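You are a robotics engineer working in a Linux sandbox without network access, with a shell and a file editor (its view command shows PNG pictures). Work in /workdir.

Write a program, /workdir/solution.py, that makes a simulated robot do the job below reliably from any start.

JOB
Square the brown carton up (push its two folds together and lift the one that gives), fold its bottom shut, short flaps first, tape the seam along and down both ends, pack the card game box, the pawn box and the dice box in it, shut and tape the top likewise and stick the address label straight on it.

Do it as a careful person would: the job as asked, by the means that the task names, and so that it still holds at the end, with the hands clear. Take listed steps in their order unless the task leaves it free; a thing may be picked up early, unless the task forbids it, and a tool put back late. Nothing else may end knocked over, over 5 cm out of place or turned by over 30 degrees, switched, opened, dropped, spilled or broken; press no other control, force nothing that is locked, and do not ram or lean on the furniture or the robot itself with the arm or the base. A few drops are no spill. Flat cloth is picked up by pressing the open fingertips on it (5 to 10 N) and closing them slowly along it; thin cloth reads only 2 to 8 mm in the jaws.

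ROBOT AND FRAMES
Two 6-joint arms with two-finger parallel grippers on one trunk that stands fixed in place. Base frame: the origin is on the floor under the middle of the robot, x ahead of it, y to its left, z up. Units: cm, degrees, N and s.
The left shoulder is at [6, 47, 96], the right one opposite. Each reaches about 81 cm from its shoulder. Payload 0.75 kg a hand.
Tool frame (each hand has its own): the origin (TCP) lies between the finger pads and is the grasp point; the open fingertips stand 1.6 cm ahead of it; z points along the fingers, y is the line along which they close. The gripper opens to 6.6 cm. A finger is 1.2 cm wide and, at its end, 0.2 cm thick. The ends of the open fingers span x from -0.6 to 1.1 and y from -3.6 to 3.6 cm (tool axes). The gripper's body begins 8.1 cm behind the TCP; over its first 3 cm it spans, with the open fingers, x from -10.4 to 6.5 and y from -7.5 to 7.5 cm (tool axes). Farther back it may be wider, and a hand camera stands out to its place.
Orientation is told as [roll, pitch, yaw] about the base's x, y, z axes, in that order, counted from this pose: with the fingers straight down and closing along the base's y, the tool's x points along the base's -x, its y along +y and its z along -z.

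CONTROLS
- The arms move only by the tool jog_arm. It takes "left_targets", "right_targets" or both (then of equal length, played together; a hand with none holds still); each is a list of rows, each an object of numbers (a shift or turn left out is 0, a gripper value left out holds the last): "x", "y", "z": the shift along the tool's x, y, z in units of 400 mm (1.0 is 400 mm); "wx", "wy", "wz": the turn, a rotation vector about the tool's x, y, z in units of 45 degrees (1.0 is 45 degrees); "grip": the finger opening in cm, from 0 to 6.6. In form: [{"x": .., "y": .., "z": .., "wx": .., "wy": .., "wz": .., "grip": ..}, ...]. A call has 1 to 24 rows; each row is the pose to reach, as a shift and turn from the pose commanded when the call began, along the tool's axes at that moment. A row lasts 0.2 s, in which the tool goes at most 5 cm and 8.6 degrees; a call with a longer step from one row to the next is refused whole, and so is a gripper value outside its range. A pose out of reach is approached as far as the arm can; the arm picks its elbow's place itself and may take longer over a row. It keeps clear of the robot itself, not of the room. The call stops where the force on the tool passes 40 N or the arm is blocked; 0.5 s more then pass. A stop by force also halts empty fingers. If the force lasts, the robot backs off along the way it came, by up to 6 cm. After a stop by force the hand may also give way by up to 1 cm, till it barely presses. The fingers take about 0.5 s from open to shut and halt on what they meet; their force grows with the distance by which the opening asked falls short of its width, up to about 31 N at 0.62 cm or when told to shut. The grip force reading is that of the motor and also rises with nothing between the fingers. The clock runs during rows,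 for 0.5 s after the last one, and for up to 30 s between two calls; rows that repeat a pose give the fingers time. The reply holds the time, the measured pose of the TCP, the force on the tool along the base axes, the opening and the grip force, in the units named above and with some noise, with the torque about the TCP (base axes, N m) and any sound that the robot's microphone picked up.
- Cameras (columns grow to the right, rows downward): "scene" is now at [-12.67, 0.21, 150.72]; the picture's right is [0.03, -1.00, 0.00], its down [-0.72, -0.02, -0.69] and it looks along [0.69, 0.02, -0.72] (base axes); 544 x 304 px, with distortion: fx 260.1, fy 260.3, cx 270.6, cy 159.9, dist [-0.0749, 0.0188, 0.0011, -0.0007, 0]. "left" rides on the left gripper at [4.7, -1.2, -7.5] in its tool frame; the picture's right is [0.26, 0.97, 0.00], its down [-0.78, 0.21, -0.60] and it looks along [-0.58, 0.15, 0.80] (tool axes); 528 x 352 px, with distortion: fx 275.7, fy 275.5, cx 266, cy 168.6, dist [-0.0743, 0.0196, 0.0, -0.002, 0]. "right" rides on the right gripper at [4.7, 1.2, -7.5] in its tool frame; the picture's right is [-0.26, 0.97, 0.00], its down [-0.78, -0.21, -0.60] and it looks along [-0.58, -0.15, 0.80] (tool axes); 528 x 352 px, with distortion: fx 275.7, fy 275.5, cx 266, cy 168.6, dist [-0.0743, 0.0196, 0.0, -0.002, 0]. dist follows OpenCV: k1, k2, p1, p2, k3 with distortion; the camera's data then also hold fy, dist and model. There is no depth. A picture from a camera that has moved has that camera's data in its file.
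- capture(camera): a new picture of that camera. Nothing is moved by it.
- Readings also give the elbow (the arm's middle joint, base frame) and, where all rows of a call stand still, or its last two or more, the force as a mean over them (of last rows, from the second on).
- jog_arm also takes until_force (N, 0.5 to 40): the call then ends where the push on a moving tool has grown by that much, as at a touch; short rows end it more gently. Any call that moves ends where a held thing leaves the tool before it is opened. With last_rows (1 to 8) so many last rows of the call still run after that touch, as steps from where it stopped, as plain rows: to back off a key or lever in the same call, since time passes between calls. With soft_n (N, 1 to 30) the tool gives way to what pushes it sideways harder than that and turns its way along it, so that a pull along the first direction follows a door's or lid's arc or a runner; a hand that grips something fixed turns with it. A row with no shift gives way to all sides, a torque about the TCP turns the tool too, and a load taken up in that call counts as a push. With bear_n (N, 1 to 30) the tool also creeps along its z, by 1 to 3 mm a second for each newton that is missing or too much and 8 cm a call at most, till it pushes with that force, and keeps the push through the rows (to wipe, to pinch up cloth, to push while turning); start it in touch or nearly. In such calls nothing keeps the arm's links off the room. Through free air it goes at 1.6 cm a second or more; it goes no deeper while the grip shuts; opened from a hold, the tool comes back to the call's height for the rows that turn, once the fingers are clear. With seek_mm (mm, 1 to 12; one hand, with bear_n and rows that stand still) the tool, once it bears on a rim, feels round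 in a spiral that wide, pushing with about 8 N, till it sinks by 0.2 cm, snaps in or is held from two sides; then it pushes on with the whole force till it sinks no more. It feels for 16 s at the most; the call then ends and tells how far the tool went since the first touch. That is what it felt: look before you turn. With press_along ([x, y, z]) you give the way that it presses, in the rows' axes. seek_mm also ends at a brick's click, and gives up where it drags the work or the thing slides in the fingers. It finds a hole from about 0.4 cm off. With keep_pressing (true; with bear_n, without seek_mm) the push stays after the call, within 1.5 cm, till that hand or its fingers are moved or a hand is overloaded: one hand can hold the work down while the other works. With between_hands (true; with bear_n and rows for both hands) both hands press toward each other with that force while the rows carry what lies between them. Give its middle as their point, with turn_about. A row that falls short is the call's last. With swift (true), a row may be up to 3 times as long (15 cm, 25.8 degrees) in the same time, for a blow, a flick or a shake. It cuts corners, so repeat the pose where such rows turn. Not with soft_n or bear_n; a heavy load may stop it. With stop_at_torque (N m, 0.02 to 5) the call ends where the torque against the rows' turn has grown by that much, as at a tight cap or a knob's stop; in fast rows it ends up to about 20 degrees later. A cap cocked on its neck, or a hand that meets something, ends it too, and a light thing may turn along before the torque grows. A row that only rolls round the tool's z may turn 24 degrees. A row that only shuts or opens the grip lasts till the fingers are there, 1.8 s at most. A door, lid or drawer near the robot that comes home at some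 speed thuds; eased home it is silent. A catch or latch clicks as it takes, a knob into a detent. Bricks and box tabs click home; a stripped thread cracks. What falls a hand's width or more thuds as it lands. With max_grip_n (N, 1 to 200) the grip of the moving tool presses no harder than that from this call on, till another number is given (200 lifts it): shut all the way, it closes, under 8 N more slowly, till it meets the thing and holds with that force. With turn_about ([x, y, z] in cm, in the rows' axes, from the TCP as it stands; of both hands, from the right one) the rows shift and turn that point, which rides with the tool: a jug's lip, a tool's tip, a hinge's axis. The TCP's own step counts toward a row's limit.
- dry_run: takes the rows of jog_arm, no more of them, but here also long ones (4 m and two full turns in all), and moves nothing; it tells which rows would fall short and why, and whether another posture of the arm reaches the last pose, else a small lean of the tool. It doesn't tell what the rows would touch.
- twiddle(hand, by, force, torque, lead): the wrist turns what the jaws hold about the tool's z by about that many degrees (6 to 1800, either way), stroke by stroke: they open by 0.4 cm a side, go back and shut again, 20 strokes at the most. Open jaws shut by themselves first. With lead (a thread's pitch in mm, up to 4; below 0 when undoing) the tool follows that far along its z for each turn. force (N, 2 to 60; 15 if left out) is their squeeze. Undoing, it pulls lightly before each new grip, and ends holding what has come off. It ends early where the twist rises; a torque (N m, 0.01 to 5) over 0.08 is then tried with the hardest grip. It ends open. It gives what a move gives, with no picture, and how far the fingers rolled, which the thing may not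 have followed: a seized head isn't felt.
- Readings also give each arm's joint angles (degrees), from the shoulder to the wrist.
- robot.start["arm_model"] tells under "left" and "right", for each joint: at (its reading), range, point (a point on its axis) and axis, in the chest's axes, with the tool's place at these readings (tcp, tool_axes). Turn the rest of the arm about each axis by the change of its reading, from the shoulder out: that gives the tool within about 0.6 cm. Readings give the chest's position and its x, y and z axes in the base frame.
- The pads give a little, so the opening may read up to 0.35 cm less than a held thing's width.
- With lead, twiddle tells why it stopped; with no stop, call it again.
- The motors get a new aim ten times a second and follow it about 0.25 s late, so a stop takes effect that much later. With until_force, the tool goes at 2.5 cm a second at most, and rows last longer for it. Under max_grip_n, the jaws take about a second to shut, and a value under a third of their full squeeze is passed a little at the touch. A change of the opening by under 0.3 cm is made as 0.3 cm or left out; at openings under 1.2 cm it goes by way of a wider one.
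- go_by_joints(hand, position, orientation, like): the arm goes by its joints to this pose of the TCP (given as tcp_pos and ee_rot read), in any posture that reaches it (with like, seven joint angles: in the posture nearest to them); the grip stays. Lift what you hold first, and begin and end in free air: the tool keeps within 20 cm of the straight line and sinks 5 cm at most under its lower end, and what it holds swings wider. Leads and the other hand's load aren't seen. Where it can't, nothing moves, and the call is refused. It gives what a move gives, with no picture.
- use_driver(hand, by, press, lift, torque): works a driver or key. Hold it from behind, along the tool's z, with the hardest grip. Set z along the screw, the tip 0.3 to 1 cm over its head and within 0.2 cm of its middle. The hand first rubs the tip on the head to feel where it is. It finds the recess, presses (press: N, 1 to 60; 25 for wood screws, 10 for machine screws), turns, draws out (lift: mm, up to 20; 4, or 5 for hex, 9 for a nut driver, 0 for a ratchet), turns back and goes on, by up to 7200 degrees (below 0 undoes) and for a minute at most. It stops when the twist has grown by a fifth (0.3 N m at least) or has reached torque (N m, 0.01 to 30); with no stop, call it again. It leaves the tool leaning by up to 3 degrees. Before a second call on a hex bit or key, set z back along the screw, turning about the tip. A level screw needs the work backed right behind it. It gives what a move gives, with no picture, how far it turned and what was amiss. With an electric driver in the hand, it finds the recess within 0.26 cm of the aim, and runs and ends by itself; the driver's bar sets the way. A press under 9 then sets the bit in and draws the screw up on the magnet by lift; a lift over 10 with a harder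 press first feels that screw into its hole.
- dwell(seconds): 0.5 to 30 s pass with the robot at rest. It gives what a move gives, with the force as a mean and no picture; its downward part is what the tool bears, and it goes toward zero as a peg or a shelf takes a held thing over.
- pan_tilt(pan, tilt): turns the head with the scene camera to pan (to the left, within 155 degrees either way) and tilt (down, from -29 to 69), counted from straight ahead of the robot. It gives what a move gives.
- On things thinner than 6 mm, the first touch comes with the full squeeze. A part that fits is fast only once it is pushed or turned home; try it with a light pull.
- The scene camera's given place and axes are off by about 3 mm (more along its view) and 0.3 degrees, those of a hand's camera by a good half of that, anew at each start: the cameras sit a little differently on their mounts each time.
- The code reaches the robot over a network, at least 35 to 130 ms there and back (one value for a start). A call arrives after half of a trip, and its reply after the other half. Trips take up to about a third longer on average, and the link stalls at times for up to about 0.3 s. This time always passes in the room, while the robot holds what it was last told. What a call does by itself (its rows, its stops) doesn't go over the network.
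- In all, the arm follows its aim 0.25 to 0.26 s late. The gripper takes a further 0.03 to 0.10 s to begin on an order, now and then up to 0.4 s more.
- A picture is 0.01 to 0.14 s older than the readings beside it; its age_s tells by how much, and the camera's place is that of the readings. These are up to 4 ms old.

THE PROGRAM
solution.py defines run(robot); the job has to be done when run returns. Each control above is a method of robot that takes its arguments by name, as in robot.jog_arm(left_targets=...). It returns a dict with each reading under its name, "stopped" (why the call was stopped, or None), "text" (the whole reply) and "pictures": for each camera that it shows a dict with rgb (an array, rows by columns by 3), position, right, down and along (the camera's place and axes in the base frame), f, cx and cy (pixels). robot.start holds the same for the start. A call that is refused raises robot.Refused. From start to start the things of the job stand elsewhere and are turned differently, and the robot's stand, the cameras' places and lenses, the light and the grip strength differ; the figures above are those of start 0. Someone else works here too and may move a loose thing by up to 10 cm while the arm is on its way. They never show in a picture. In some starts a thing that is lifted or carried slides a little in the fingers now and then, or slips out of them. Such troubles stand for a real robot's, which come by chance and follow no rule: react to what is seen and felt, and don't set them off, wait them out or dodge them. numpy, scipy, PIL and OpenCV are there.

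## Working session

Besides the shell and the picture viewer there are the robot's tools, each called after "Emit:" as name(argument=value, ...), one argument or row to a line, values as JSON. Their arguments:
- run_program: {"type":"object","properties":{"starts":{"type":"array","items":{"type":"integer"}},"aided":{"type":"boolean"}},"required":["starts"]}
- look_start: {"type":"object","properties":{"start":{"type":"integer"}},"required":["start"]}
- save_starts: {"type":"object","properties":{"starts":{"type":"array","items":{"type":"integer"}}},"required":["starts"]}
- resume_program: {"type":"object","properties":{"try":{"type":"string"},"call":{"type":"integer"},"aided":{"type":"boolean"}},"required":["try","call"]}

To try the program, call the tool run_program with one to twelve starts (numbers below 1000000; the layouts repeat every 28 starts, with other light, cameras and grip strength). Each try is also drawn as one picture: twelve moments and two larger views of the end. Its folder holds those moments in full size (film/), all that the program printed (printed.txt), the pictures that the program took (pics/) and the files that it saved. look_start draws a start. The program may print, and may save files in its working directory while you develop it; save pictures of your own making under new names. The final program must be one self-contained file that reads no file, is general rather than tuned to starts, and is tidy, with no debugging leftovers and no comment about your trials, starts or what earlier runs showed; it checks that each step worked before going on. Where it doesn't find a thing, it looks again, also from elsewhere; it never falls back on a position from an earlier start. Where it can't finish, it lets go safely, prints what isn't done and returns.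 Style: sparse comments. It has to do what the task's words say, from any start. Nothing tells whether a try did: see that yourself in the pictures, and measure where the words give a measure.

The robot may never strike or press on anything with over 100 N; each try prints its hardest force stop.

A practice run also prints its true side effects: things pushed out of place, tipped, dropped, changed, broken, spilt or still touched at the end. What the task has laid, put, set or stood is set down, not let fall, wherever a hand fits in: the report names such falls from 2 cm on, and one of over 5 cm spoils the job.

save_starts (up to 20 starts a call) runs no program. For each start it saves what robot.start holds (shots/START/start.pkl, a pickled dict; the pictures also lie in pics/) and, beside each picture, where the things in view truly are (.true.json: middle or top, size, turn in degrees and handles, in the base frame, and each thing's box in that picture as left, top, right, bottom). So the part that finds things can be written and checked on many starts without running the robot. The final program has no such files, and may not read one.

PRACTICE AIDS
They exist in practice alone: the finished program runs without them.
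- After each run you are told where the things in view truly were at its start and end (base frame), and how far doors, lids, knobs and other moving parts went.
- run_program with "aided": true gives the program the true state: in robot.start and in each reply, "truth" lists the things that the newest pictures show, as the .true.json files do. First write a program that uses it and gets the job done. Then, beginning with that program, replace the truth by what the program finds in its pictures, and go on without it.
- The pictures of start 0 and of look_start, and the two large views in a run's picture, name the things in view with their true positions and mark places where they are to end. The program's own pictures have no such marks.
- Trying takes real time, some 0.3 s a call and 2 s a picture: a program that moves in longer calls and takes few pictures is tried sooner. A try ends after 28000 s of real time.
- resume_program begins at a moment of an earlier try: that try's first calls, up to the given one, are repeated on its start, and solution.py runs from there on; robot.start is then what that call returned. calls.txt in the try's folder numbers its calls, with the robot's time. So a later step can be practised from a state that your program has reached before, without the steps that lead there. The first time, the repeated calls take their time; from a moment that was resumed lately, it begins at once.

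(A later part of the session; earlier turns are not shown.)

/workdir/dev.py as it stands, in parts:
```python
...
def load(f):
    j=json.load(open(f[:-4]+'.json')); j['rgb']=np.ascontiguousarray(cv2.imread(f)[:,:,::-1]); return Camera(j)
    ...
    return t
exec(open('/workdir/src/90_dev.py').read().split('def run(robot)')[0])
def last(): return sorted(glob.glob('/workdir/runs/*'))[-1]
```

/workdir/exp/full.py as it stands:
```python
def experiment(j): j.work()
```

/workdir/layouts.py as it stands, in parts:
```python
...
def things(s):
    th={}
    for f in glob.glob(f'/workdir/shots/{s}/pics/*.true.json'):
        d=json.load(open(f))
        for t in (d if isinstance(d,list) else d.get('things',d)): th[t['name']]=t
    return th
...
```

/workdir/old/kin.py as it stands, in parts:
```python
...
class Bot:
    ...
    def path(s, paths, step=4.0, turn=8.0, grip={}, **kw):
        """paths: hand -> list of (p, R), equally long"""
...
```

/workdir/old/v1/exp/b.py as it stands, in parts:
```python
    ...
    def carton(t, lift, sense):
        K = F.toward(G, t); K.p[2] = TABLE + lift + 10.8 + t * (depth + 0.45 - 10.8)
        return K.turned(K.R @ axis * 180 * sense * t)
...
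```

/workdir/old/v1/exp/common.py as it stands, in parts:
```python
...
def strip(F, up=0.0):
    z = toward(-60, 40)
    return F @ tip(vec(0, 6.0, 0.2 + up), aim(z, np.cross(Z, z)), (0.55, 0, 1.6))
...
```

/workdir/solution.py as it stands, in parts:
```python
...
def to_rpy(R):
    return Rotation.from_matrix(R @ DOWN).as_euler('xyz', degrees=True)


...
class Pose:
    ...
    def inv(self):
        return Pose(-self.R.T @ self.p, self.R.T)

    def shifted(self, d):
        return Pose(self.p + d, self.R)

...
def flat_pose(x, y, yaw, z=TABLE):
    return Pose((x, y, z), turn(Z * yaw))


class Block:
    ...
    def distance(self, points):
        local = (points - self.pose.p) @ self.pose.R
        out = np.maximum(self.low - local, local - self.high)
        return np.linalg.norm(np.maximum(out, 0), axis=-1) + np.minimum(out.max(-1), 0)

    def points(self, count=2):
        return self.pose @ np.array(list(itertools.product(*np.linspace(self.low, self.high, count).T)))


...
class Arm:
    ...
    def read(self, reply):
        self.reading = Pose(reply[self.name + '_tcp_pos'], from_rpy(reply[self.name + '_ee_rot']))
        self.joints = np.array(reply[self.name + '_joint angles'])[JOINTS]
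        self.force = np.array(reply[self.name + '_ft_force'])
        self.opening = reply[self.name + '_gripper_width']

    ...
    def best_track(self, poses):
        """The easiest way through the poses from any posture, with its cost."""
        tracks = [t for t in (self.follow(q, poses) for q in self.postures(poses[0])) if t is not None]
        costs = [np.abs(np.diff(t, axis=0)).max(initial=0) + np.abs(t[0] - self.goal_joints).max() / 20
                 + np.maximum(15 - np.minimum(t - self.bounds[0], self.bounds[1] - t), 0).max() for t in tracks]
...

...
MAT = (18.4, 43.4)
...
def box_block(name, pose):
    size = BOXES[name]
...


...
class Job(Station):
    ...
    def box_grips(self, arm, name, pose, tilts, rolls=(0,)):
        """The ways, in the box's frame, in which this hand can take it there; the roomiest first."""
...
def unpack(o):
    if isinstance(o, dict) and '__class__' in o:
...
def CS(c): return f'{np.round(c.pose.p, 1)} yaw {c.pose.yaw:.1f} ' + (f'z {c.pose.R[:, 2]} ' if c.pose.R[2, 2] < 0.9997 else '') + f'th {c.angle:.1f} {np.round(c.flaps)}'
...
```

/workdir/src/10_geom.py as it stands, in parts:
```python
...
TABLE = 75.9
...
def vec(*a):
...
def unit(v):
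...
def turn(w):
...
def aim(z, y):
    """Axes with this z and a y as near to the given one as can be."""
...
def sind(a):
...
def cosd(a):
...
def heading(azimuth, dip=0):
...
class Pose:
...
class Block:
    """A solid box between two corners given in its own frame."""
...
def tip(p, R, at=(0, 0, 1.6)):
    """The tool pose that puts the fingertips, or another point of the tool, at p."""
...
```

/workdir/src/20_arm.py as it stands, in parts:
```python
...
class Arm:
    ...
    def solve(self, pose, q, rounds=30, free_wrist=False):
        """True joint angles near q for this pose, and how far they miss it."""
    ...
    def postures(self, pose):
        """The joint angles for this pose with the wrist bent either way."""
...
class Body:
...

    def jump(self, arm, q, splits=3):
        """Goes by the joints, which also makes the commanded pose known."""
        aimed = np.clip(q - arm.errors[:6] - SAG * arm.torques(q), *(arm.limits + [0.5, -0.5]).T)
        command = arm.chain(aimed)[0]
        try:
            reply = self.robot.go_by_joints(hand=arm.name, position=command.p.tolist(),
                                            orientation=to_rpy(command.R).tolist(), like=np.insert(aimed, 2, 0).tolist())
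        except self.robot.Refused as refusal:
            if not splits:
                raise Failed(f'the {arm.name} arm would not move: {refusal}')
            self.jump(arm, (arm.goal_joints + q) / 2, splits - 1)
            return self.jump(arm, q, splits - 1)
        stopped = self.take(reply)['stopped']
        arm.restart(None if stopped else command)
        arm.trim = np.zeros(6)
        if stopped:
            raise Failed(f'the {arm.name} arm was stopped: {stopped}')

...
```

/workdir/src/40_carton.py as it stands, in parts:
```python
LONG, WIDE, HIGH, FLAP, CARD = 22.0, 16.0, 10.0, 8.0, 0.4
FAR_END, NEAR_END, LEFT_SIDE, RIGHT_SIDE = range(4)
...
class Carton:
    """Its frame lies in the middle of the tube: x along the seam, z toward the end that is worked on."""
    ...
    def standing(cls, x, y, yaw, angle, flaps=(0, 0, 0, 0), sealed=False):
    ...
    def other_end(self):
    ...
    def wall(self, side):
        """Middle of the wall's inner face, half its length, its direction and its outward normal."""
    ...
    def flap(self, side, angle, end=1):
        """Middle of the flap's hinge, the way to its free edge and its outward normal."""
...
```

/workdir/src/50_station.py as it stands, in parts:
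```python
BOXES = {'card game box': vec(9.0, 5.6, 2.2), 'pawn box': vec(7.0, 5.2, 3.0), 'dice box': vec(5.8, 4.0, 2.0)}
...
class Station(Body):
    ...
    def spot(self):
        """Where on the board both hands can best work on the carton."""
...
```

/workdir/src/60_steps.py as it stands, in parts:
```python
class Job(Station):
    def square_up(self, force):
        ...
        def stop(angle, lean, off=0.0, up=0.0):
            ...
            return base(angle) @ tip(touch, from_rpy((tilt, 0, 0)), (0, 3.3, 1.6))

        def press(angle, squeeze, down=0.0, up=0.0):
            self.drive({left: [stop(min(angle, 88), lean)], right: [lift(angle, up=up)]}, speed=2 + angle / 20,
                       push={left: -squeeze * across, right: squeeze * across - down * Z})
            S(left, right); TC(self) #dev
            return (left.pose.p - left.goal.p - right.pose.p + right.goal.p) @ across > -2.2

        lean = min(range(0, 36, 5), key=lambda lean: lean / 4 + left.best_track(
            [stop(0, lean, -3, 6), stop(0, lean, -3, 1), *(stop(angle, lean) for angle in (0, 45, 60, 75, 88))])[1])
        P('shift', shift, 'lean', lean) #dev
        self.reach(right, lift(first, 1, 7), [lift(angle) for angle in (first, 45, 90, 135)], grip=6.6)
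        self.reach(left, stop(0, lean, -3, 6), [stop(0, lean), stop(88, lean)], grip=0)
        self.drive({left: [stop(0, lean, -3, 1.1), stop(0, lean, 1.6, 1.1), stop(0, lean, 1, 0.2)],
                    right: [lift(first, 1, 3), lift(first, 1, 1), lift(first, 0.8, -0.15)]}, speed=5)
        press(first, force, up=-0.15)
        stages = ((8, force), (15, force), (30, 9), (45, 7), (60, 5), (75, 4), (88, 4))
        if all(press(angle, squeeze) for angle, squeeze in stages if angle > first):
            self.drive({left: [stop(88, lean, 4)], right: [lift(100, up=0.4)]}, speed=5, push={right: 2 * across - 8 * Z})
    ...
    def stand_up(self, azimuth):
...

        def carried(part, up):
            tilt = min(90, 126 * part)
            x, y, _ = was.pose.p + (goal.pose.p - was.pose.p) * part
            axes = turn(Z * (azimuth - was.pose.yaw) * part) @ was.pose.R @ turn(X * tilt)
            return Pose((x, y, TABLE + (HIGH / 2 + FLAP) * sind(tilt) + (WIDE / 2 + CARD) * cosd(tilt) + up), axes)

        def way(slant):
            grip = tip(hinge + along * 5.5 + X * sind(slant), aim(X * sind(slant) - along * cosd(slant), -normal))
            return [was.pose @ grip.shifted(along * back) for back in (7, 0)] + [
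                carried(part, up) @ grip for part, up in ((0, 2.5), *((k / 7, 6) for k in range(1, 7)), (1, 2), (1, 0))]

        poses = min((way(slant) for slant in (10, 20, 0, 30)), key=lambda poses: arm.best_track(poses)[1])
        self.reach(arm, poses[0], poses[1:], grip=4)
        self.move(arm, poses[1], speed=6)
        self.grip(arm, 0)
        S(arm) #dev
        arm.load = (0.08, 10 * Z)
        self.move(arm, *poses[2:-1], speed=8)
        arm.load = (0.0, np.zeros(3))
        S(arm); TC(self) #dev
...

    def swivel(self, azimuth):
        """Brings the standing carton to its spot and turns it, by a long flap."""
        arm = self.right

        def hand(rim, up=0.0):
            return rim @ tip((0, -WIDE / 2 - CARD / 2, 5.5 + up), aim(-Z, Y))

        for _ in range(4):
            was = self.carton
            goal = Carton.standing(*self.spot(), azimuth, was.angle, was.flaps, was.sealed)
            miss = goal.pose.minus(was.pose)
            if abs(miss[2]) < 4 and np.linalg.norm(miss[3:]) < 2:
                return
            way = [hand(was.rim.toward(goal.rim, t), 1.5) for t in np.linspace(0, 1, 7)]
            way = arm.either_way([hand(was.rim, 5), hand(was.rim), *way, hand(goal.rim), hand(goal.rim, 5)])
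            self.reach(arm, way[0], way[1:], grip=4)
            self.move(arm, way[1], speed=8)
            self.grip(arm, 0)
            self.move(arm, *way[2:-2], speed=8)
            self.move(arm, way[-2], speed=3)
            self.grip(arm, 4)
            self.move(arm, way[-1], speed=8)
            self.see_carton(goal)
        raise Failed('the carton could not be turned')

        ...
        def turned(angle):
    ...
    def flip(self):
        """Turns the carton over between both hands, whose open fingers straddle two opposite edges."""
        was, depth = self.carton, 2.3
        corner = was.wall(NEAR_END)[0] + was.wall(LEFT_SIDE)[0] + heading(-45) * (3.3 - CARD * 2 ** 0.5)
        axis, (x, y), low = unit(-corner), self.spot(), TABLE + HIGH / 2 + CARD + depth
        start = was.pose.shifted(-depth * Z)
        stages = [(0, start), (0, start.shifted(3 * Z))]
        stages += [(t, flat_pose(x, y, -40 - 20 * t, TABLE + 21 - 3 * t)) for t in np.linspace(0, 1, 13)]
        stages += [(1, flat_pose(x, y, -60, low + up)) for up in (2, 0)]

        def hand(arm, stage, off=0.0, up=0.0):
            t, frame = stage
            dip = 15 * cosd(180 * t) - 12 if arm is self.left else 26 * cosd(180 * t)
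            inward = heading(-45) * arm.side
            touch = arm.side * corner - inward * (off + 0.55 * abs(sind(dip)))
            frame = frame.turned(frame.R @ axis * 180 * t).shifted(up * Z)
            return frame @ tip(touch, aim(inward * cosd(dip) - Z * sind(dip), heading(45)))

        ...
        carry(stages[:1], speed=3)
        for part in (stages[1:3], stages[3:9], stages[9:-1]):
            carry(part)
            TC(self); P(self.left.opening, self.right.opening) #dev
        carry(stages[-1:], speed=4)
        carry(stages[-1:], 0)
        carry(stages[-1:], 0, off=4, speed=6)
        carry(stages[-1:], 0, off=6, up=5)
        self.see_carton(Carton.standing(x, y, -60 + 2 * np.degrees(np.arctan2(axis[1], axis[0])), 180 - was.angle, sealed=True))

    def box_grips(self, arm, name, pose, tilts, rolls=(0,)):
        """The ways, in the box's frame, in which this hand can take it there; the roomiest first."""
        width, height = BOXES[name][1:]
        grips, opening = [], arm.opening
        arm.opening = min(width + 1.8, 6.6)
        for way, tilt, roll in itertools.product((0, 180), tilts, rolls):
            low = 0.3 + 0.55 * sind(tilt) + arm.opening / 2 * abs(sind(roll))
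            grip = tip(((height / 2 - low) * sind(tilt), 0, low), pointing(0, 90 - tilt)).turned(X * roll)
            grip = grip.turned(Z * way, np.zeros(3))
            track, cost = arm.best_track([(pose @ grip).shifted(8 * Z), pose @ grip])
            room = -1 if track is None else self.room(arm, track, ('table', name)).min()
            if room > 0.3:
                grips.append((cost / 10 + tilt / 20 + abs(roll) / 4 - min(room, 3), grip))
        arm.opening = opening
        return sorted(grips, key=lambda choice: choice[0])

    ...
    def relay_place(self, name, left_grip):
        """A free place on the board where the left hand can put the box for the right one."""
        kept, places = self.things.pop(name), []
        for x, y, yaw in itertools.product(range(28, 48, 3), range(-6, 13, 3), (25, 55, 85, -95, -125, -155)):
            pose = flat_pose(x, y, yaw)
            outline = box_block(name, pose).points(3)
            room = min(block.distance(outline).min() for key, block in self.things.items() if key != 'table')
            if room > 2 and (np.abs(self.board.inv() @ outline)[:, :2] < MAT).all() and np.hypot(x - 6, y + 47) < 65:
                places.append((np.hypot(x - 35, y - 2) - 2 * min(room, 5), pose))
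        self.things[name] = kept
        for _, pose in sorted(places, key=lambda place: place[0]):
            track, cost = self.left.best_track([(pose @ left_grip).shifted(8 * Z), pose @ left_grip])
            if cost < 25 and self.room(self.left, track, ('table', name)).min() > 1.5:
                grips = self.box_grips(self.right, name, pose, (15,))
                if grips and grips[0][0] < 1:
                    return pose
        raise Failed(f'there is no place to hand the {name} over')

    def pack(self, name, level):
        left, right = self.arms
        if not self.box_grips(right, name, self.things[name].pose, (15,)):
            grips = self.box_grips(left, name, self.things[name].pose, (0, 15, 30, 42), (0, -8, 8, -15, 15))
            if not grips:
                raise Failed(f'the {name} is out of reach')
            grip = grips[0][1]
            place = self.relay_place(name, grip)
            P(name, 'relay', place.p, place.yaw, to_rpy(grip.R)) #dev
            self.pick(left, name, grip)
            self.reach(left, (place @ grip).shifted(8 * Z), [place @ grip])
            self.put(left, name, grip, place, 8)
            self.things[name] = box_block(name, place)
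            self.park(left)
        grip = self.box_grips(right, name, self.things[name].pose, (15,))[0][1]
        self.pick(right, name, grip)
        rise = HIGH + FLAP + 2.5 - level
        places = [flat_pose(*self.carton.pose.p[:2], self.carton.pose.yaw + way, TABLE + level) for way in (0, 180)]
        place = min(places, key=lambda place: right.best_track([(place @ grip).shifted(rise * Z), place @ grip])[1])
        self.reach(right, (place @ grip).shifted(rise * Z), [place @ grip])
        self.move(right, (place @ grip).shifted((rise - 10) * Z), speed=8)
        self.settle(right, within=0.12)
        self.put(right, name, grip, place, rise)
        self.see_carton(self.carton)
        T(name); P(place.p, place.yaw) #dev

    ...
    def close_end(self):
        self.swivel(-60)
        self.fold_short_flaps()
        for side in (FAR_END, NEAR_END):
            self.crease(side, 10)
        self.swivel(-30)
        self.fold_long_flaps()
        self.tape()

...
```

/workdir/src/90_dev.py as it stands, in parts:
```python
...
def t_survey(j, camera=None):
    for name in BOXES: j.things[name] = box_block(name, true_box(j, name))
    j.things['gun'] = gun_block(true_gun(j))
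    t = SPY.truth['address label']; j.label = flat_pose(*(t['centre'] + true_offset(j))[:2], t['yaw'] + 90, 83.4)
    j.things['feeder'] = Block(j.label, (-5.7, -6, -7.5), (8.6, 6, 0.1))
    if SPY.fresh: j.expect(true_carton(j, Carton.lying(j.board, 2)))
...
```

View /workdir/tmp/m.png

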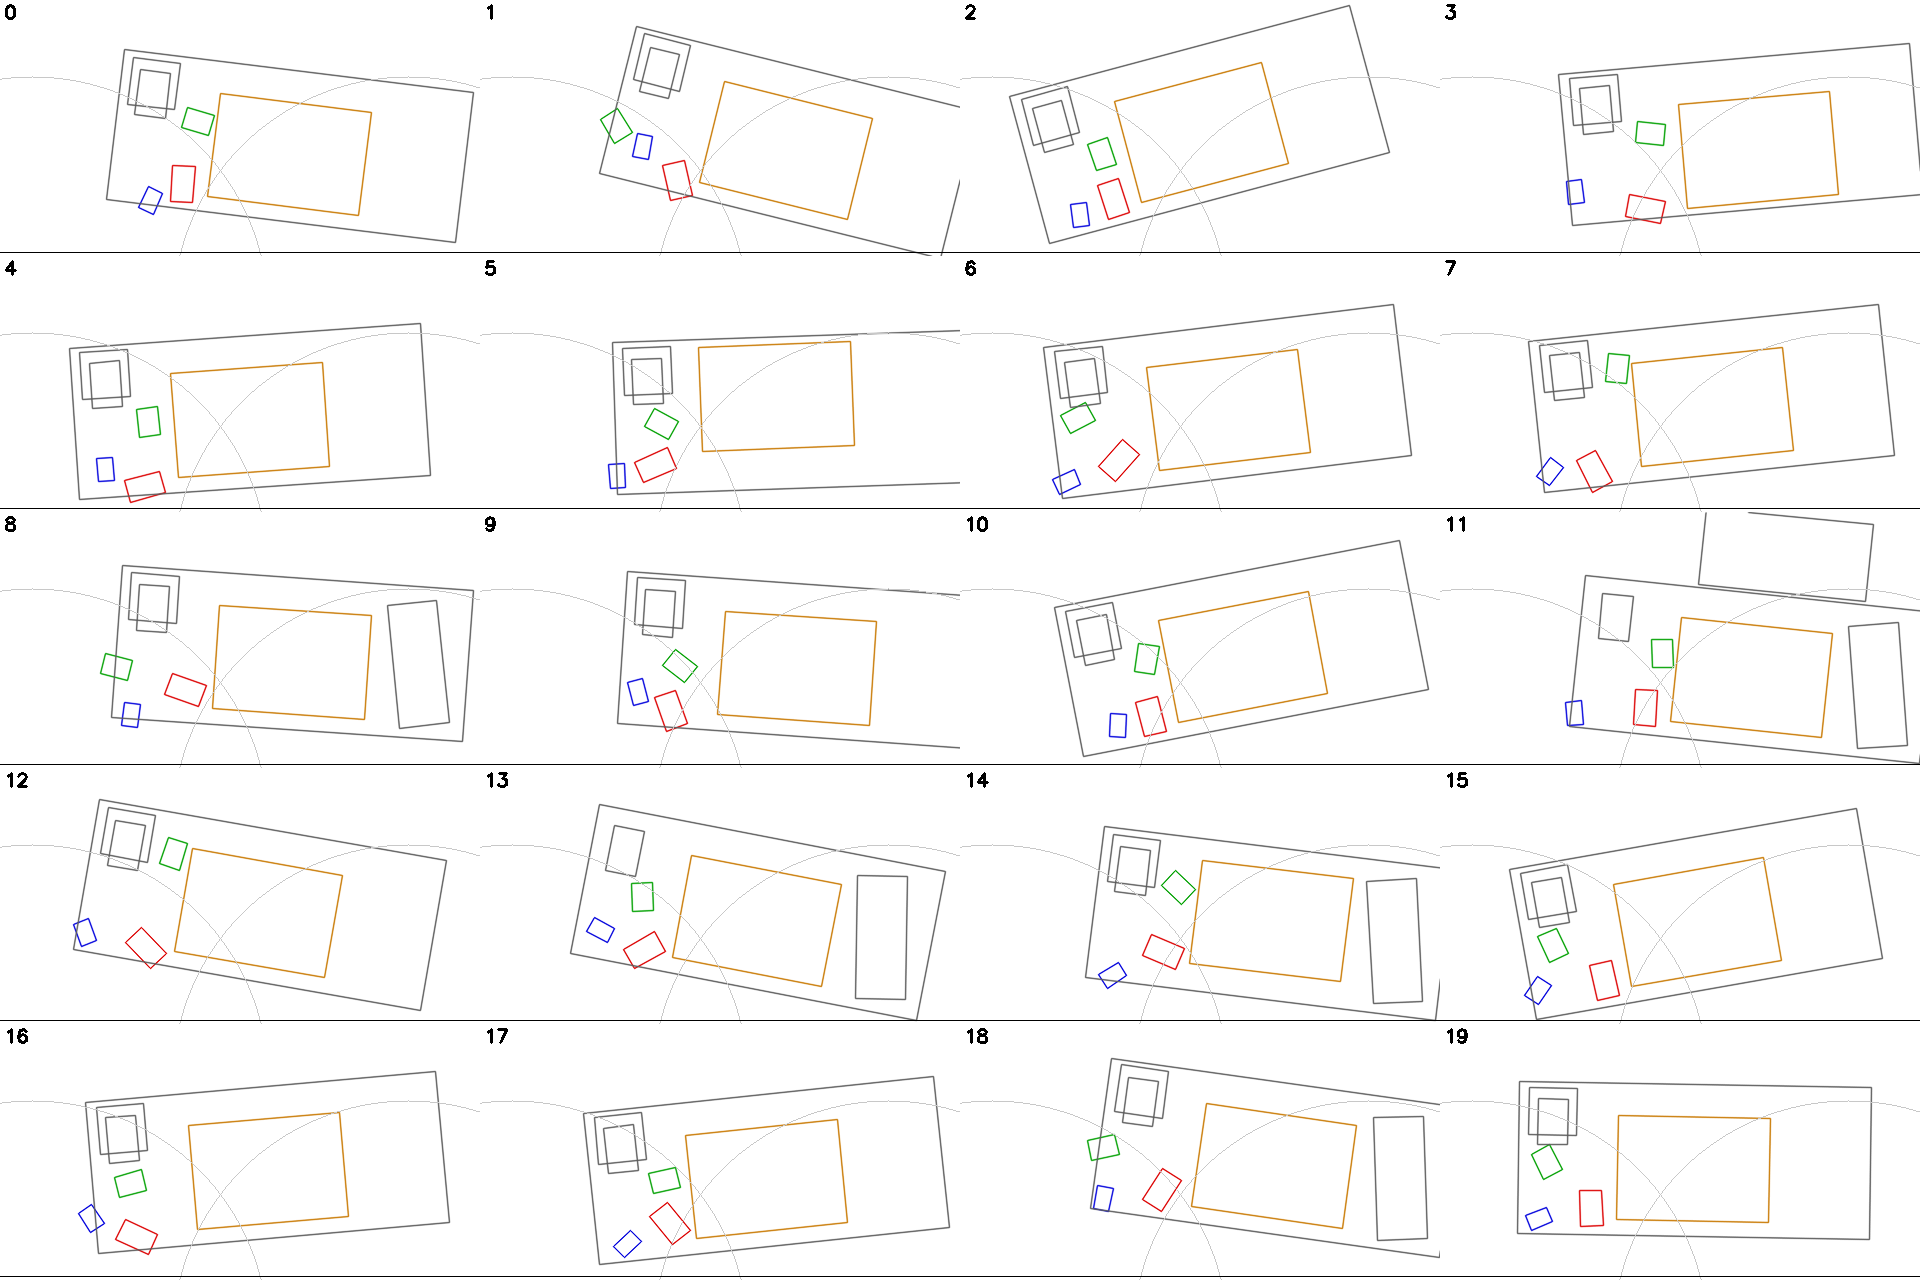

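```bash
cd /workdir && cat lib.py; cat > tmp/t.py <<'E'
import sys,pickle; sys.path.insert(0,'/workdir')
import numpy as np
g={'__name__':'sol'}; exec(compile(open('/workdir/solution.py').read(),'solution.py','exec'),g); globals().update({k:v for k,v in g.items() if k!='__name__'})
def job(path,n=None):
    old=pickle.load(open(path+'/dev.pkl','rb')); j=Job.__new__(Job); j.__dict__.update(unpack(pickle.loads(old['snaps'][n or max(old['snaps'])]))); j.arms=(j.left,j.right); return j
if __name__=='__main__':
  for n,name in ((1,'pawn box'),(12,'card game box')):
    j=job(f'/workdir/tmp/dry{n}'); print(CS(j.carton))
    lg=j.box_grips(j.left,name,j.things[name].pose,(0,15,30,42),(0,-8,8,-15,15))[0][1]; print(to_rpy(lg.R))
    j.things.pop(name)
    for x,y,yaw in itertools.product((39,42,45),(0,3,6),(25,55,85)):
        pose=flat_pose(x,y,yaw); outline=box_block(name,pose).points(3)
        room=min(b.distance(outline).min() for k,b in j.things.items() if k!='table')
        lc=[]
        for w in (0,180):
            p=flat_pose(x,y,yaw+w); t,c=j.left.best_track([(p@lg).shifted(8*Z),p@lg]); lc.append((round(c,1), None if t is None else round(j.room(j.left,t,('table',)).min(),1)))
        print(x,y,yaw,round(room,1),(np.abs(j.board.inv()@outline)[:,:2]<MAT).all(),lc,[round(a,1) for a,b in j.box_grips(j.right,name,pose,(15,))])
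E
python3 tmp/t.py | sed 's/np.float64//g' | awk 'NR<3 || /True/ || /yaw/'
```

```text
# offline access to the library: from lib import *
import glob, pickle, os
exec(''.join(open(f).read() for f in sorted(glob.glob('/workdir/src/[1-9]*.py'))))
def snap(run, n):
    old = pickle.load(open(f'/workdir/runs/{run}/dev.pkl', 'rb'))
    job = Job.__new__(Job); job.__dict__.update(unpack(pickle.loads(old['snaps'][n]))); return job, old
[ 42.8 -17.6  81.2] yaw -60.0 th 83.0 [0. 0. 0. 0.]
[  0.   0. 180.]
39 0 55 1.0 True [((14.2), (-2.8)), ((14.1), (-1.9))] []
39 0 85 0.5 True [((13.3), (-6.3)), ((15.6), (-1.9))] []
39 3 85 3.0 True [((7.0), (-3.7)), ((9.6), (0.7))] []
42 0 25 0.7 True [((23.1), (-3.4)), ((20.9), (-3.4))] []
42 0 55 -0.5 True [((21.6), (-4.3)), ((21.2), (-1.7))] []
42 0 85 -0.1 True [((21.0), (-6.1)), ((22.7), (-1.9))] []
42 3 25 3.5 True [((14.1), (-1.4)), ((11.4), (-1.4))] []
42 3 55 2.1 True [((12.7), (-1.7)), ((12.1), (0.9))] []
42 3 85 2.1 True [((11.5), (-3.5)), ((13.6), (-0.4))] []
42 6 25 3.0 True [((10.0), (1.2)), ((6.9), (1.2))] [(1.8)]
42 6 55 3.4 True [((8.5), (0.9)), ((7.8), (3.3))] [(1.4)]
42 6 85 3.4 True [((7.0), (-1.4)), ((9.3), (2.1))] []
45 0 25 -0.5 True [(inf, None), (inf, None)] []
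45 0 55 0.3 True [(inf, None), (inf, None)] []
45 0 85 0.3 True [(inf, None), (inf, None)] []
45 3 25 2.1 True [((21.2), (0.5)), ((18.7), (0.5))] []
45 3 55 1.9 True [((19.6), (-3.2)), ((18.9), (-0.6))] []
45 3 85 2.4 True [((18.7), (-3.3)), ((20.4), (0.2))] []
45 6 25 2.4 True [((13.6), (2.2)), ((10.6), (2.2))] []
45 6 55 2.3 True [((12.1), (-0.6)), ((11.2), (2.1))] []
45 6 85 2.8 True [((10.7), (-1.3)), ((12.7), (2.4))] []
[ 43.  -16.9  81.2] yaw -60.0 th 83.0 [0. 0. 0. 0.]
39 0 25 1.4 True [((15.6), (-3.1)), ((13.2), (-3.1))] []
39 0 55 -0.1 True [((14.1), (-3.3)), ((14.0), (-2.4))] []
39 0 85 -1.0 True [((13.2), (-6.8)), ((15.5), (-2.4))] []
39 3 25 4.1 True [((9.8), (-0.5)), ((7.0), (-0.5))] []
39 3 55 2.4 True [((8.3), (-0.9)), ((8.1), (-0.9))] []
39 3 85 1.6 True [((7.0), (-4.3)), ((9.6), (0.2))] []
39 6 55 5.0 True [((8.4), (1.7)), ((8.0), (1.7))] [(1.7)]
39 6 85 4.2 True [((6.9), (-1.7)), ((9.5), (2.8))] [(1.4)]
42 0 25 0.0 True [((22.9), (-3.9)), ((20.8), (-3.9))] []
42 0 55 -1.6 True [((21.3), (-4.8)), ((21.1), (-2.2))] []
42 0 85 -1.0 True [((20.9), (-6.6)), ((22.6), (-2.5))] []
42 3 25 2.6 True [((14.0), (-2.0)), ((11.4), (-2.0))] []
42 3 55 0.9 True [((12.6), (-2.2)), ((12.1), (0.4))] []
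42 3 85 0.5 True [((11.4), (-4.0)), ((13.6), (-0.9))] []
42 6 25 5.6 True [((10.0), (0.6)), ((6.9), (0.6))] [(2.2)]
42 6 55 3.5 True [((8.5), (0.4)), ((7.8), (2.6))] [(2.0)]
42 6 85 3.3 True [((7.0), (-1.9)), ((9.3), (1.5))] []
45 0 25 -1.1 True [(inf, None), (inf, None)] []
45 0 55 -1.1 True [(inf, None), (inf, None)] []
45 0 85 -0.8 True [(inf, None), (inf, None)] []
45 3 25 1.5 True [((21.0), (0.0)), ((18.6), (0.0))] []
45 3 55 0.4 True [((19.5), (-3.7)), ((18.8), (-1.1))] []
45 3 85 0.8 True [((18.6), (-3.8)), ((20.3), (-0.3))] []
45 6 25 4.1 True [((13.5), (1.7)), ((10.5), (1.7))] []
45 6 55 2.8 True [((12.0), (-1.1)), ((11.1), (1.5))] []
45 6 85 3.6 True [((10.6), (-1.8)), ((12.6), (1.7))] []
```

```bash
cd /workdir && cat > tmp/t2.py <<'E'
from t import *
def ways(j, spoty, endyaw, l0, l1, r0, r1):
    was, depth = j.carton, 2.3
    corner = was.wall(NEAR_END)[0] + was.wall(LEFT_SIDE)[0] + heading(-45) * (3.3 - CARD * 2 ** 0.5)
    axis, (x, y), low = unit(-corner), (j.spot()[0], spoty), TABLE + HIGH / 2 + CARD + depth
    start = was.pose.shifted(-depth * Z)
    stages = [(0, start), (0, start.shifted(3 * Z))]
    stages += [(t, flat_pose(x, y, -40 + (endyaw+40) * t, TABLE + 21 - 3 * t)) for t in np.linspace(0, 1, 13)]
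    stages += [(1, flat_pose(x, y, endyaw, low + up)) for up in (2, 0)]
    def hand(arm, stage, off=0.0, up=0.0):
        t, frame = stage
        a,b=(l0,l1) if arm is j.left else (r0,r1)
        dip = (a+b)/2*cosd(180*t)+(a-b)/2
        inward = heading(-45) * arm.side
        touch = arm.side * corner - inward * (off + 0.55 * abs(sind(dip)))
        frame = frame.turned(frame.R @ axis * 180 * t).shifted(up * Z)
        return frame @ tip(touch, aim(inward * cosd(dip) - Z * sind(dip), heading(45)))
    return {a:[hand(a,stages[0],4)]+[hand(a,s) for s in stages]+[hand(a,stages[-1],4)] for a in j.arms}
for n in (0,10):
    j=job(f'/workdir/tmp/dry{n}',166); print(n,CS(j.carton))
    def show(a,w):
        t,c=a.best_track(w); return (round(float(c),1), None if t is None else round(float(j.room(a,t,('carton','table')).min()),1))
    for y,e in ((-17,-60),(-17,-45),(-21,-60),(-21,-45)):
        print(y,e,'L',[(l,show(j.left,ways(j,y,e,*l,26,26)[j.left])) for l in ((3,27),(3,36),(10,36),(3,45))])
        print('      R',[(r,show(j.right,ways(j,y,e,3,27,*r)[j.right])) for r in ((26,26),(34,34),(38,38))])
E
cd tmp && python3 t2.py; cat > t3.py <<'E'
from t import *
j=job('/workdir/tmp/dry2'); arm=j.right; was=j.carton.other_end(); print(CS(j.carton), j.spot())
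azimuth=-60
goal = Carton.standing(*j.spot(), azimuth, was.angle)
hinge, along, normal = was.flap(RIGHT_SIDE, 0)
def carried(part, up, rate=126):
    tilt = min(90, rate * part)
    x, y, _ = was.pose.p + (goal.pose.p - was.pose.p) * part
    axes = turn(Z * (azimuth - was.pose.yaw) * part) @ was.pose.R @ turn(X * tilt)
    return Pose((x, y, TABLE + (HIGH / 2 + FLAP) * sind(tilt) + (WIDE / 2 + CARD) * cosd(tilt) + up), axes)
for slant in (10,30,-20):
    grip = tip(hinge + along * 5.5 + X * sind(slant), aim(X * sind(slant) - along * cosd(slant), -normal))
    w=[was.pose @ grip.shifted(along * back) for back in (7, 0)] + [carried(part, up) @ grip for part, up in ((0, 2.5), *((k / 7, 6) for k in range(1, 7)), (1, 2), (1, 0))]
    print(slant)
    for p in w[:2]+w[4::3]: print('  ',p.p.round(),[q.round() for q in arm.postures(p)])
E
python3 t3.py
```

```text
0 [ 43. -17.  89.] yaw -30.0 th 97.0 [96. 96. 90. 90.]
-17 -60 L [((3, 27), (15.9, 0.3)), ((3, 36), (14.6, 2.7)), ((10, 36), (15.8, 2.7)), ((3, 45), (19.3, 2.7))]
      R [((26, 26), (17.3, -0.3)), ((34, 34), (18.3, 1.8)), ((38, 38), (18.9, 2.5))]
-17 -45 L [((3, 27), (19.0, 0.3)), ((3, 36), (17.1, 2.7)), ((10, 36), (16.6, 2.7)), ((3, 45), (14.6, 2.7))]
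      R [((26, 26), (17.3, -0.3)), ((34, 34), (19.9, 1.8)), ((38, 38), (21.3, 2.5))]
-21 -60 L [((3, 27), (17.2, 0.3)), ((3, 36), (21.4, 2.7)), ((10, 36), (21.3, 2.7)), ((3, 45), (inf, None))]
      R [((26, 26), (16.9, -0.3)), ((34, 34), (17.7, 1.8)), ((38, 38), (18.1, 2.5))]
-21 -45 L [((3, 27), (18.2, 0.3)), ((3, 36), (17.6, 2.7)), ((10, 36), (17.1, 2.7)), ((3, 45), (15.4, 2.7))]
      R [((26, 26), (20.4, -0.3)), ((34, 34), (22.8, 1.8)), ((38, 38), (24.1, 2.5))]
10 [ 43.1 -17.   89. ] yaw -30.0 th 97.0 [96. 96. 90. 90.]
-17 -60 L [((3, 27), (15.9, -0.5)), ((3, 36), (14.6, 0.5)), ((10, 36), (15.8, 0.5)), ((3, 45), (19.6, 1.2))]
      R [((26, 26), (16.7, -0.3)), ((34, 34), (17.7, 1.8)), ((38, 38), (18.3, 2.9))]
-17 -45 L [((3, 27), (19.0, 0.3)), ((3, 36), (17.0, 2.6)), ((10, 36), (16.6, 2.7)), ((3, 45), (14.6, 2.6))]
      R [((26, 26), (16.7, -0.3)), ((34, 34), (19.3, 1.8)), ((38, 38), (20.7, 2.6))]
-21 -60 L [((3, 27), (17.3, -0.5)), ((3, 36), (21.7, 1.7)), ((10, 36), (21.6, 1.7)), ((3, 45), (inf, None))]
      R [((26, 26), (16.3, -0.3)), ((34, 34), (17.1, 1.8)), ((38, 38), (17.5, 2.5))]
-21 -45 L [((3, 27), (18.1, 0.3)), ((3, 36), (17.5, 2.6)), ((10, 36), (17.1, 2.7)), ((3, 45), (15.4, 2.6))]
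      R [((26, 26), (19.8, -0.3)), ((34, 34), (22.2, 1.8)), ((38, 38), (23.5, 2.5))]
[ 53.5 -15.1  84.2] yaw 104.9 z [0.97 0.26 0.  ] th 83.0 [0. 0. 0. 0.] [ 48.21 -14.44]
10
   [ 35. -21.  92.] [array([  57.,   21.,  150., -147.,   82.,   85.]), array([ 57.,  21., 150.,  33., -82., -95.])]
   [ 42. -19.  92.] [array([  47.,   24.,  139., -157.,   74.,   83.]), array([ 47.,  24., 139.,  23., -74., -97.])]
   [ 47. -13. 110.] [array([ 57.,  23.,  67., -54.,  79.,  -1.])]
   [ 47. -22. 107.] [array([34., 20., 62., -7., 92., 46.]), array([  34.,   20.,   62.,  173.,  -92., -134.])]
   [ 41. -18. 101.] [array([ 45.,  21.,  72., -10.,  90., 105.]), array([ 45.,  21.,  72., 170., -90., -75.])]
30
   [ 36. -21.  92.] [array([ 37.,  20., 153., 172.,  83.,  91.]), array([ 37.,  20., 153.,  -8., -83., -89.])]
   [ 42. -19.  92.] [array([ 31.,  24., 140., 166.,  74.,  94.]), array([ 31.,  23., 140., -14., -74., -86.])]
   [ 47. -13. 110.] [array([ 54.,  10.,  89., -58.,  52.,   6.])]
   [ 47. -22. 107.] [array([ 41.,  10.,  81., -25.,  72.,  58.]), array([  41.,   10.,   81.,  155.,  -72., -122.])]
   [ 41. -17. 101.] [array([ 52.,  26.,  69., -28.,  97., 112.]), array([ 52.,  26.,  69., 152., -97., -68.])]
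-20
   [ 35. -21.  92.] [array([  71.,   26.,  132., -103.,   85.,   69.]), array([  71.,   26.,  132.,   77.,  -85., -111.])]
   [ 42. -19.  92.] [array([  62.,   30.,  123., -111.,   79.,   64.]), array([  62.,   30.,  123.,   69.,  -79., -116.])]
   [ 47. -13. 110.] []
   [ 47. -22. 107.] []
   [ 41. -18. 101.] [array([31., 18., 78., 20., 84., 89.]), array([  31.,   18.,   78., -160.,  -84.,  -91.])]
```

```bash
cd /workdir && python3 - <<'E'
import re
def sub(f,*pairs):
    s=open(f).read()
    for a,b in zip(pairs[::2],pairs[1::2]):
        assert s.count(a)==1,(f,a,s.count(a))
        s=s.replace(a,b)
    open(f,'w').write(s)
open('ed.py','w').write('''def sub(f,*pairs):
    f='/workdir/'+f; s=open(f).read()
    for a,b in zip(pairs[::2],pairs[1::2]):
        assert s.count(a)==1,(f,a,s.count(a))
        s=s.replace(a,b)
    open(f,'w').write(s)
def redef(f,name,text):
    """Replaces the function or method of this name."""
    import re
    f='/workdir/'+f; s=open(f).read()
    m=list(re.finditer(r'^( *)def %s\\(' % name,s,re.M)); assert len(m)==1,(name,len(m)); m=m[0]
    e=re.search(r'\\n+ {0,%d}\\S' % len(m[1]),s[m.end():])
    end=m.end()+e.start() if e else len(s.rstrip())
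    open(f,'w').write(s[:m.start()]+text.strip('\\n')+s[end:])
''')
from ed import *
sub('src/20_arm.py','''    def jump(self, arm, q, splits=3):''','''    def effort(self, arm, poses, *touched):
        """How awkward and how cramped it is for this arm to follow the poses."""
        track, cost = arm.best_track(poses)
        return cost if track is None else cost + 8 * max(0, 2.5 - self.room(arm, track, ('table', *touched)).min())

    def jump(self, arm, q, splits=3):''')
redef('src/50_station.py','spot','''
    def spot(self, y=-17):
        """Where on the board, near this y, the hands can best work on the carton."""
        x, y, _ = self.board.inv() @ vec(43, y, TABLE)
        return (self.board @ vec(np.clip(x, -7, 3), np.clip(y, -10, 8), 0))[:2]
''')
sub('src/60_steps.py',
'''        lean = min(range(0, 36, 5), key=lambda lean: lean / 4 + left.best_track(
            [stop(0, lean, -3, 6), stop(0, lean, -3, 1), *(stop(angle, lean) for angle in (0, 45, 60, 75, 88))])[1])
''','''        lean = min(range(0, 41, 5), key=lambda lean: lean / 4 + self.effort(
            left, [stop(0, lean, 1.6, 1), *(stop(angle, lean) for angle in (0, 45, 60, 75, 88))], 'carton', *BOXES))
''',
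'''    def swivel(self, azimuth):
        """Brings the standing carton to its spot and turns it, by a long flap."""''','''    def swivel(self, spot, azimuth):
        """Brings the standing carton to the spot and turns it, by a long flap."""''',
'Carton.standing(*self.spot(), azimuth, was.angle, was.flaps','Carton.standing(*spot, azimuth, was.angle, was.flaps',
'''        def carried(part, up):
            tilt = min(90, 126 * part)
''','''        def carried(part, up, pace):
            tilt = min(90, pace * part)
''',
'def way(slant):','def way(slant, pace):',
'carried(part, up) @ grip for','carried(part, up, pace) @ grip for',
'(way(slant) for slant in (10, 20, 0, 30))','itertools.starmap(way, itertools.product((10, 20, 0, -10), (126, 100)))',
'-40 - 20 * t','-40 - 8 * t','flat_pose(x, y, -60, low','flat_pose(x, y, -48, low','(x, y, -60 + 2 *','(x, y, -48 + 2 *',
'dip = 15 * cosd(180 * t) - 12 if arm is self.left else 26 * cosd(180 * t)','dip = 20 * cosd(180 * t) - 17 if arm is self.left else 33 * cosd(180 * t) + 3',
'''        self.swivel(-60)
        self.fold_short''','''        self.swivel(self.spot(), -60)
        self.fold_short''',
'self.swivel(-30)','self.swivel(self.spot(), -30)',
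'self.swivel(-60)','self.swivel(self.spot(-26), -90)',
'''                grips = self.box_grips(self.right, name, pose, (15,))
                if grips and grips[0][0] < 1:
                    return pose
''','''                grips = self.box_grips(self.right, name, pose, (15,))
                if grips and grips[0][0] < 2.5:
                    return pose
''',
'''            grips = self.box_grips(left, name, self.things[name].pose, (0, 15, 30, 42), (0, -8, 8, -15, 15))
''','''            grips = self.box_grips(left, name, self.things[name].pose, (0, 15, 30, 42), (0, -8, 8, -15, 15))
            grips = grips or self.box_grips(left, name, self.things[name].pose, (0, 15, 30, 42), (-10, 10, -18, 18), (-2, 2))
''',
'rolls=(0,)):','rolls=(0,), offsets=(0,)):',
'for way, tilt, roll in itertools.product((0, 180), tilts, rolls):','for way, tilt, roll, offset in itertools.product((0, 180), tilts, rolls, offsets):',
'tip(((height / 2 - low) * sind(tilt), 0, low)','tip((offset + (height / 2 - low) * sind(tilt), 0, low)')
sub('src/90_dev.py',"j.things['feeder'] = Block(j.label, (-5.7, -6, -7.5), (8.6, 6, 0.1))","j.things['feeder'] = Block(j.label, (-3.4, -6, -7.5), (8.6, 6, 0.1)); j.things['label'] = Block(j.label, (-5.7, -3.8, -0.4), (5.7, 3.8, 0.1))")
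E
./mk exp/full.py; time ./dryall
```

```text
== 0 shift 7.68 lean 0
FAST JOINT 167 left [ -1. -17.  26.  -1.  -9.   1.] [ 46.  57.  25.  38.  62. -51.]
== 1 shift 6 lean 15
FAST JOINT 167 left [ -1. -17.  26.  -1.  -9.   1.] [ 46.  57.  25.  38.  62. -51.]
== 2 shift 17.06 lean 0
sol.Failed: the right arm has no posture for the at [ 35. -21.  92.]

[42] real time 1.3
in run in experiment in work in stand_up in reach == 3 shift 6 lean 20
FAST JOINT 168 left [ -1. -18.  26.  -1.  -9.   1.] [ 46.  57.  25.  38.  62. -51.]
== 4 shift 17.03 lean 0
FAST JOINT 167 left [ -1. -17.  26.  -1.  -9.   1.] [ 46.  57.  25.  38.  62. -51.]
184 right gun 1.1 cam flip carry
== 5 shift 6 lean 5
17 left feeder 0.0 cam square_up
17 left label -0.0 cam square_up
34 left feeder -0.6 cam square_up
FAST JOINT 167 left [ -1. -17.  26.  -1.  -9.   1.] [ 46.  57.  25.  38.  62. -51.]
== 6 shift 12.8 lean 0
FAST JOINT 167 left [ -1. -17.  26.  -1.  -9.   1.] [ 46.  57.  25.  38.  62. -51.]
== 7 shift 11.83 lean 0
FAST JOINT 167 left [ -1. -17.  26.  -1.  -9.   1.] [ 46.  57.  25.  38.  62. -51.]
236 left feeder 0.2 rail pack pick move
236 left label 0.3 rail pack pick move
== 8 shift 6.99 lean 5
FAST JOINT 167 left [ -1. -17.  25.  -1.  -9.   1.] [ 46.  56.  25.  38.  62. -51.]
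== 9 shift 6 lean 10
FAST JOINT 167 left [ -1. -17.  26.  -1.  -9.   1.] [ 46.  57.  25.  38.  62. -51.]
== 10 shift 9.05 lean 0
FAST JOINT 167 left [ -1. -18.  26.  -1.  -9.   1.] [ 46.  57.  25.  38.  62. -51.]
== 11 shift 6 lean 5
FAST JOINT 166 left [ -1. -17.  26.  -1.  -9.   1.] [ 46.  56.  25.  38.  62. -51.]
== 12 shift 15.21 lean 5
FAST JOINT 165 left [ -1. -17.  25.  -1.  -9.   1.] [ 46.  56.  26.  38.  62. -51.]
182 right gun 1.1 cam flip carry
== 13 shift 10.75 lean 5
FAST JOINT 165 left [ -1. -17.  26.  -1.  -9.   1.] [ 46.  57.  25.  38.  62. -51.]
== 14 shift 6 lean 10
FAST JOINT 166 left [ -1. -17.  25.  -1.  -9.   1.] [ 46.  56.  26.  38.  62. -51.]
sol.Failed: the pawn box is out of reach

[220] real time 9.06
in run in experiment in work in pack == 15 shift 15.44 lean 0
FAST JOINT 167 left [ -1. -17.  26.  -1.  -9.   1.] [ 46.  56.  25.  38.  62. -51.]
184 right gun 1.1 cam flip carry
== 16 shift 12.96 lean 0
FAST JOINT 167 left [ -1. -17.  26.  -1.  -9.   1.] [ 46.  56.  25.  38.  62. -51.]
== 17 shift 8.2 lean 0
30 left pawn box 1.1 cam square_up <genexpr> press
FAST JOINT 167 left [ -1. -17.  26.  -1.  -9.   1.] [ 46.  57.  25.  38.  62. -51.]
== 18 shift 6 lean 20
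== 19 shift 16.49 lean 0
FAST JOINT 167 left [ -1. -17.  26.  -1.  -9.   1.] [ 46.  57.  25.  38.  62. -51.]
184 right gun 1.1 cam flip carry
real	2m29.904s
user	4m46.260s
sys	0m1.536s
```

```bash
cd /workdir/tmp && cat >> t3.py <<'E'
print()
for slant in (10,):
  for rate in (126,100):
    grip = tip(hinge + along * 5.5 + X * sind(slant), aim(X * sind(slant) - along * cosd(slant), -normal))
    q=arm.postures(was.pose@grip)[0]
    for t in np.linspace(0,1,15):
        q,m=arm.solve(carried(t,6,rate)@grip,q); print(rate,round(t,2),q.round(),round(m,1))
E
python3 t3.py | tail -30
```

```text
126 0.0 [  47.   11.  139. -155.   62.   78.] 0.0
126 0.07 [  56.    5.  127. -119.   50.   50.] 0.0
126 0.14 [ 59.   8. 109. -87.  54.  24.] 0.0
126 0.21 [ 59.  14.  89. -66.  65.   7.] 0.0
126 0.29 [ 56.  22.  67. -54.  79.  -1.] 0.0
126 0.36 [ 53.  33.  43. -46.  95.  -5.] 0.0
126 0.43 [ 48.  40.  27. -39. 107.  -3.] 0.8
126 0.5 [ 44.  39.  27. -30. 111.   8.] 2.0
126 0.57 [ 40.  38.  27. -22. 113.  18.] 1.1
126 0.64 [ 36.  32.  38. -14. 107.  32.] 0.0
126 0.71 [33. 19. 63. -7. 91. 45.] 0.0
126 0.79 [36. 18. 65. -9. 92. 60.] 0.0
126 0.86 [ 39.  17.  65. -10.  95.  74.] 0.0
126 0.93 [ 41.  18.  64. -10.  98.  88.] 0.0
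126 1.0 [ 43.  20.  61. -10. 101. 102.] 0.0
100 0.0 [  47.   11.  139. -155.   62.   78.] 0.0
100 0.07 [  57.    7.  128. -122.   53.   54.] 0.0
100 0.14 [ 61.   9. 112. -94.  57.  31.] 0.0
100 0.21 [ 62.  15.  94. -75.  66.  16.] 0.0
100 0.29 [ 60.  23.  74. -63.  79.   7.] 0.0
100 0.36 [ 58.  33.  50. -55.  93.   1.] 0.0
100 0.43 [ 54.  47.  20. -51. 110.  -5.] 1.3
100 0.5 [ 51.  43.  24. -43. 115.   7.] 3.5
100 0.57 [ 47.  42.  24. -35. 117.  18.] 3.8
100 0.64 [ 44.  41.  24. -28. 117.  30.] 3.6
100 0.71 [ 41.  40.  24. -22. 117.  42.] 3.3
100 0.79 [ 39.  38.  25. -16. 121.  55.] 0.0
100 0.86 [ 39.  24.  53. -11. 104.  73.] 0.0
100 0.93 [ 41.  18.  64. -10.  98.  88.] 0.0
100 1.0 [ 43.  20.  61. -10. 101. 102.] 0.0
```

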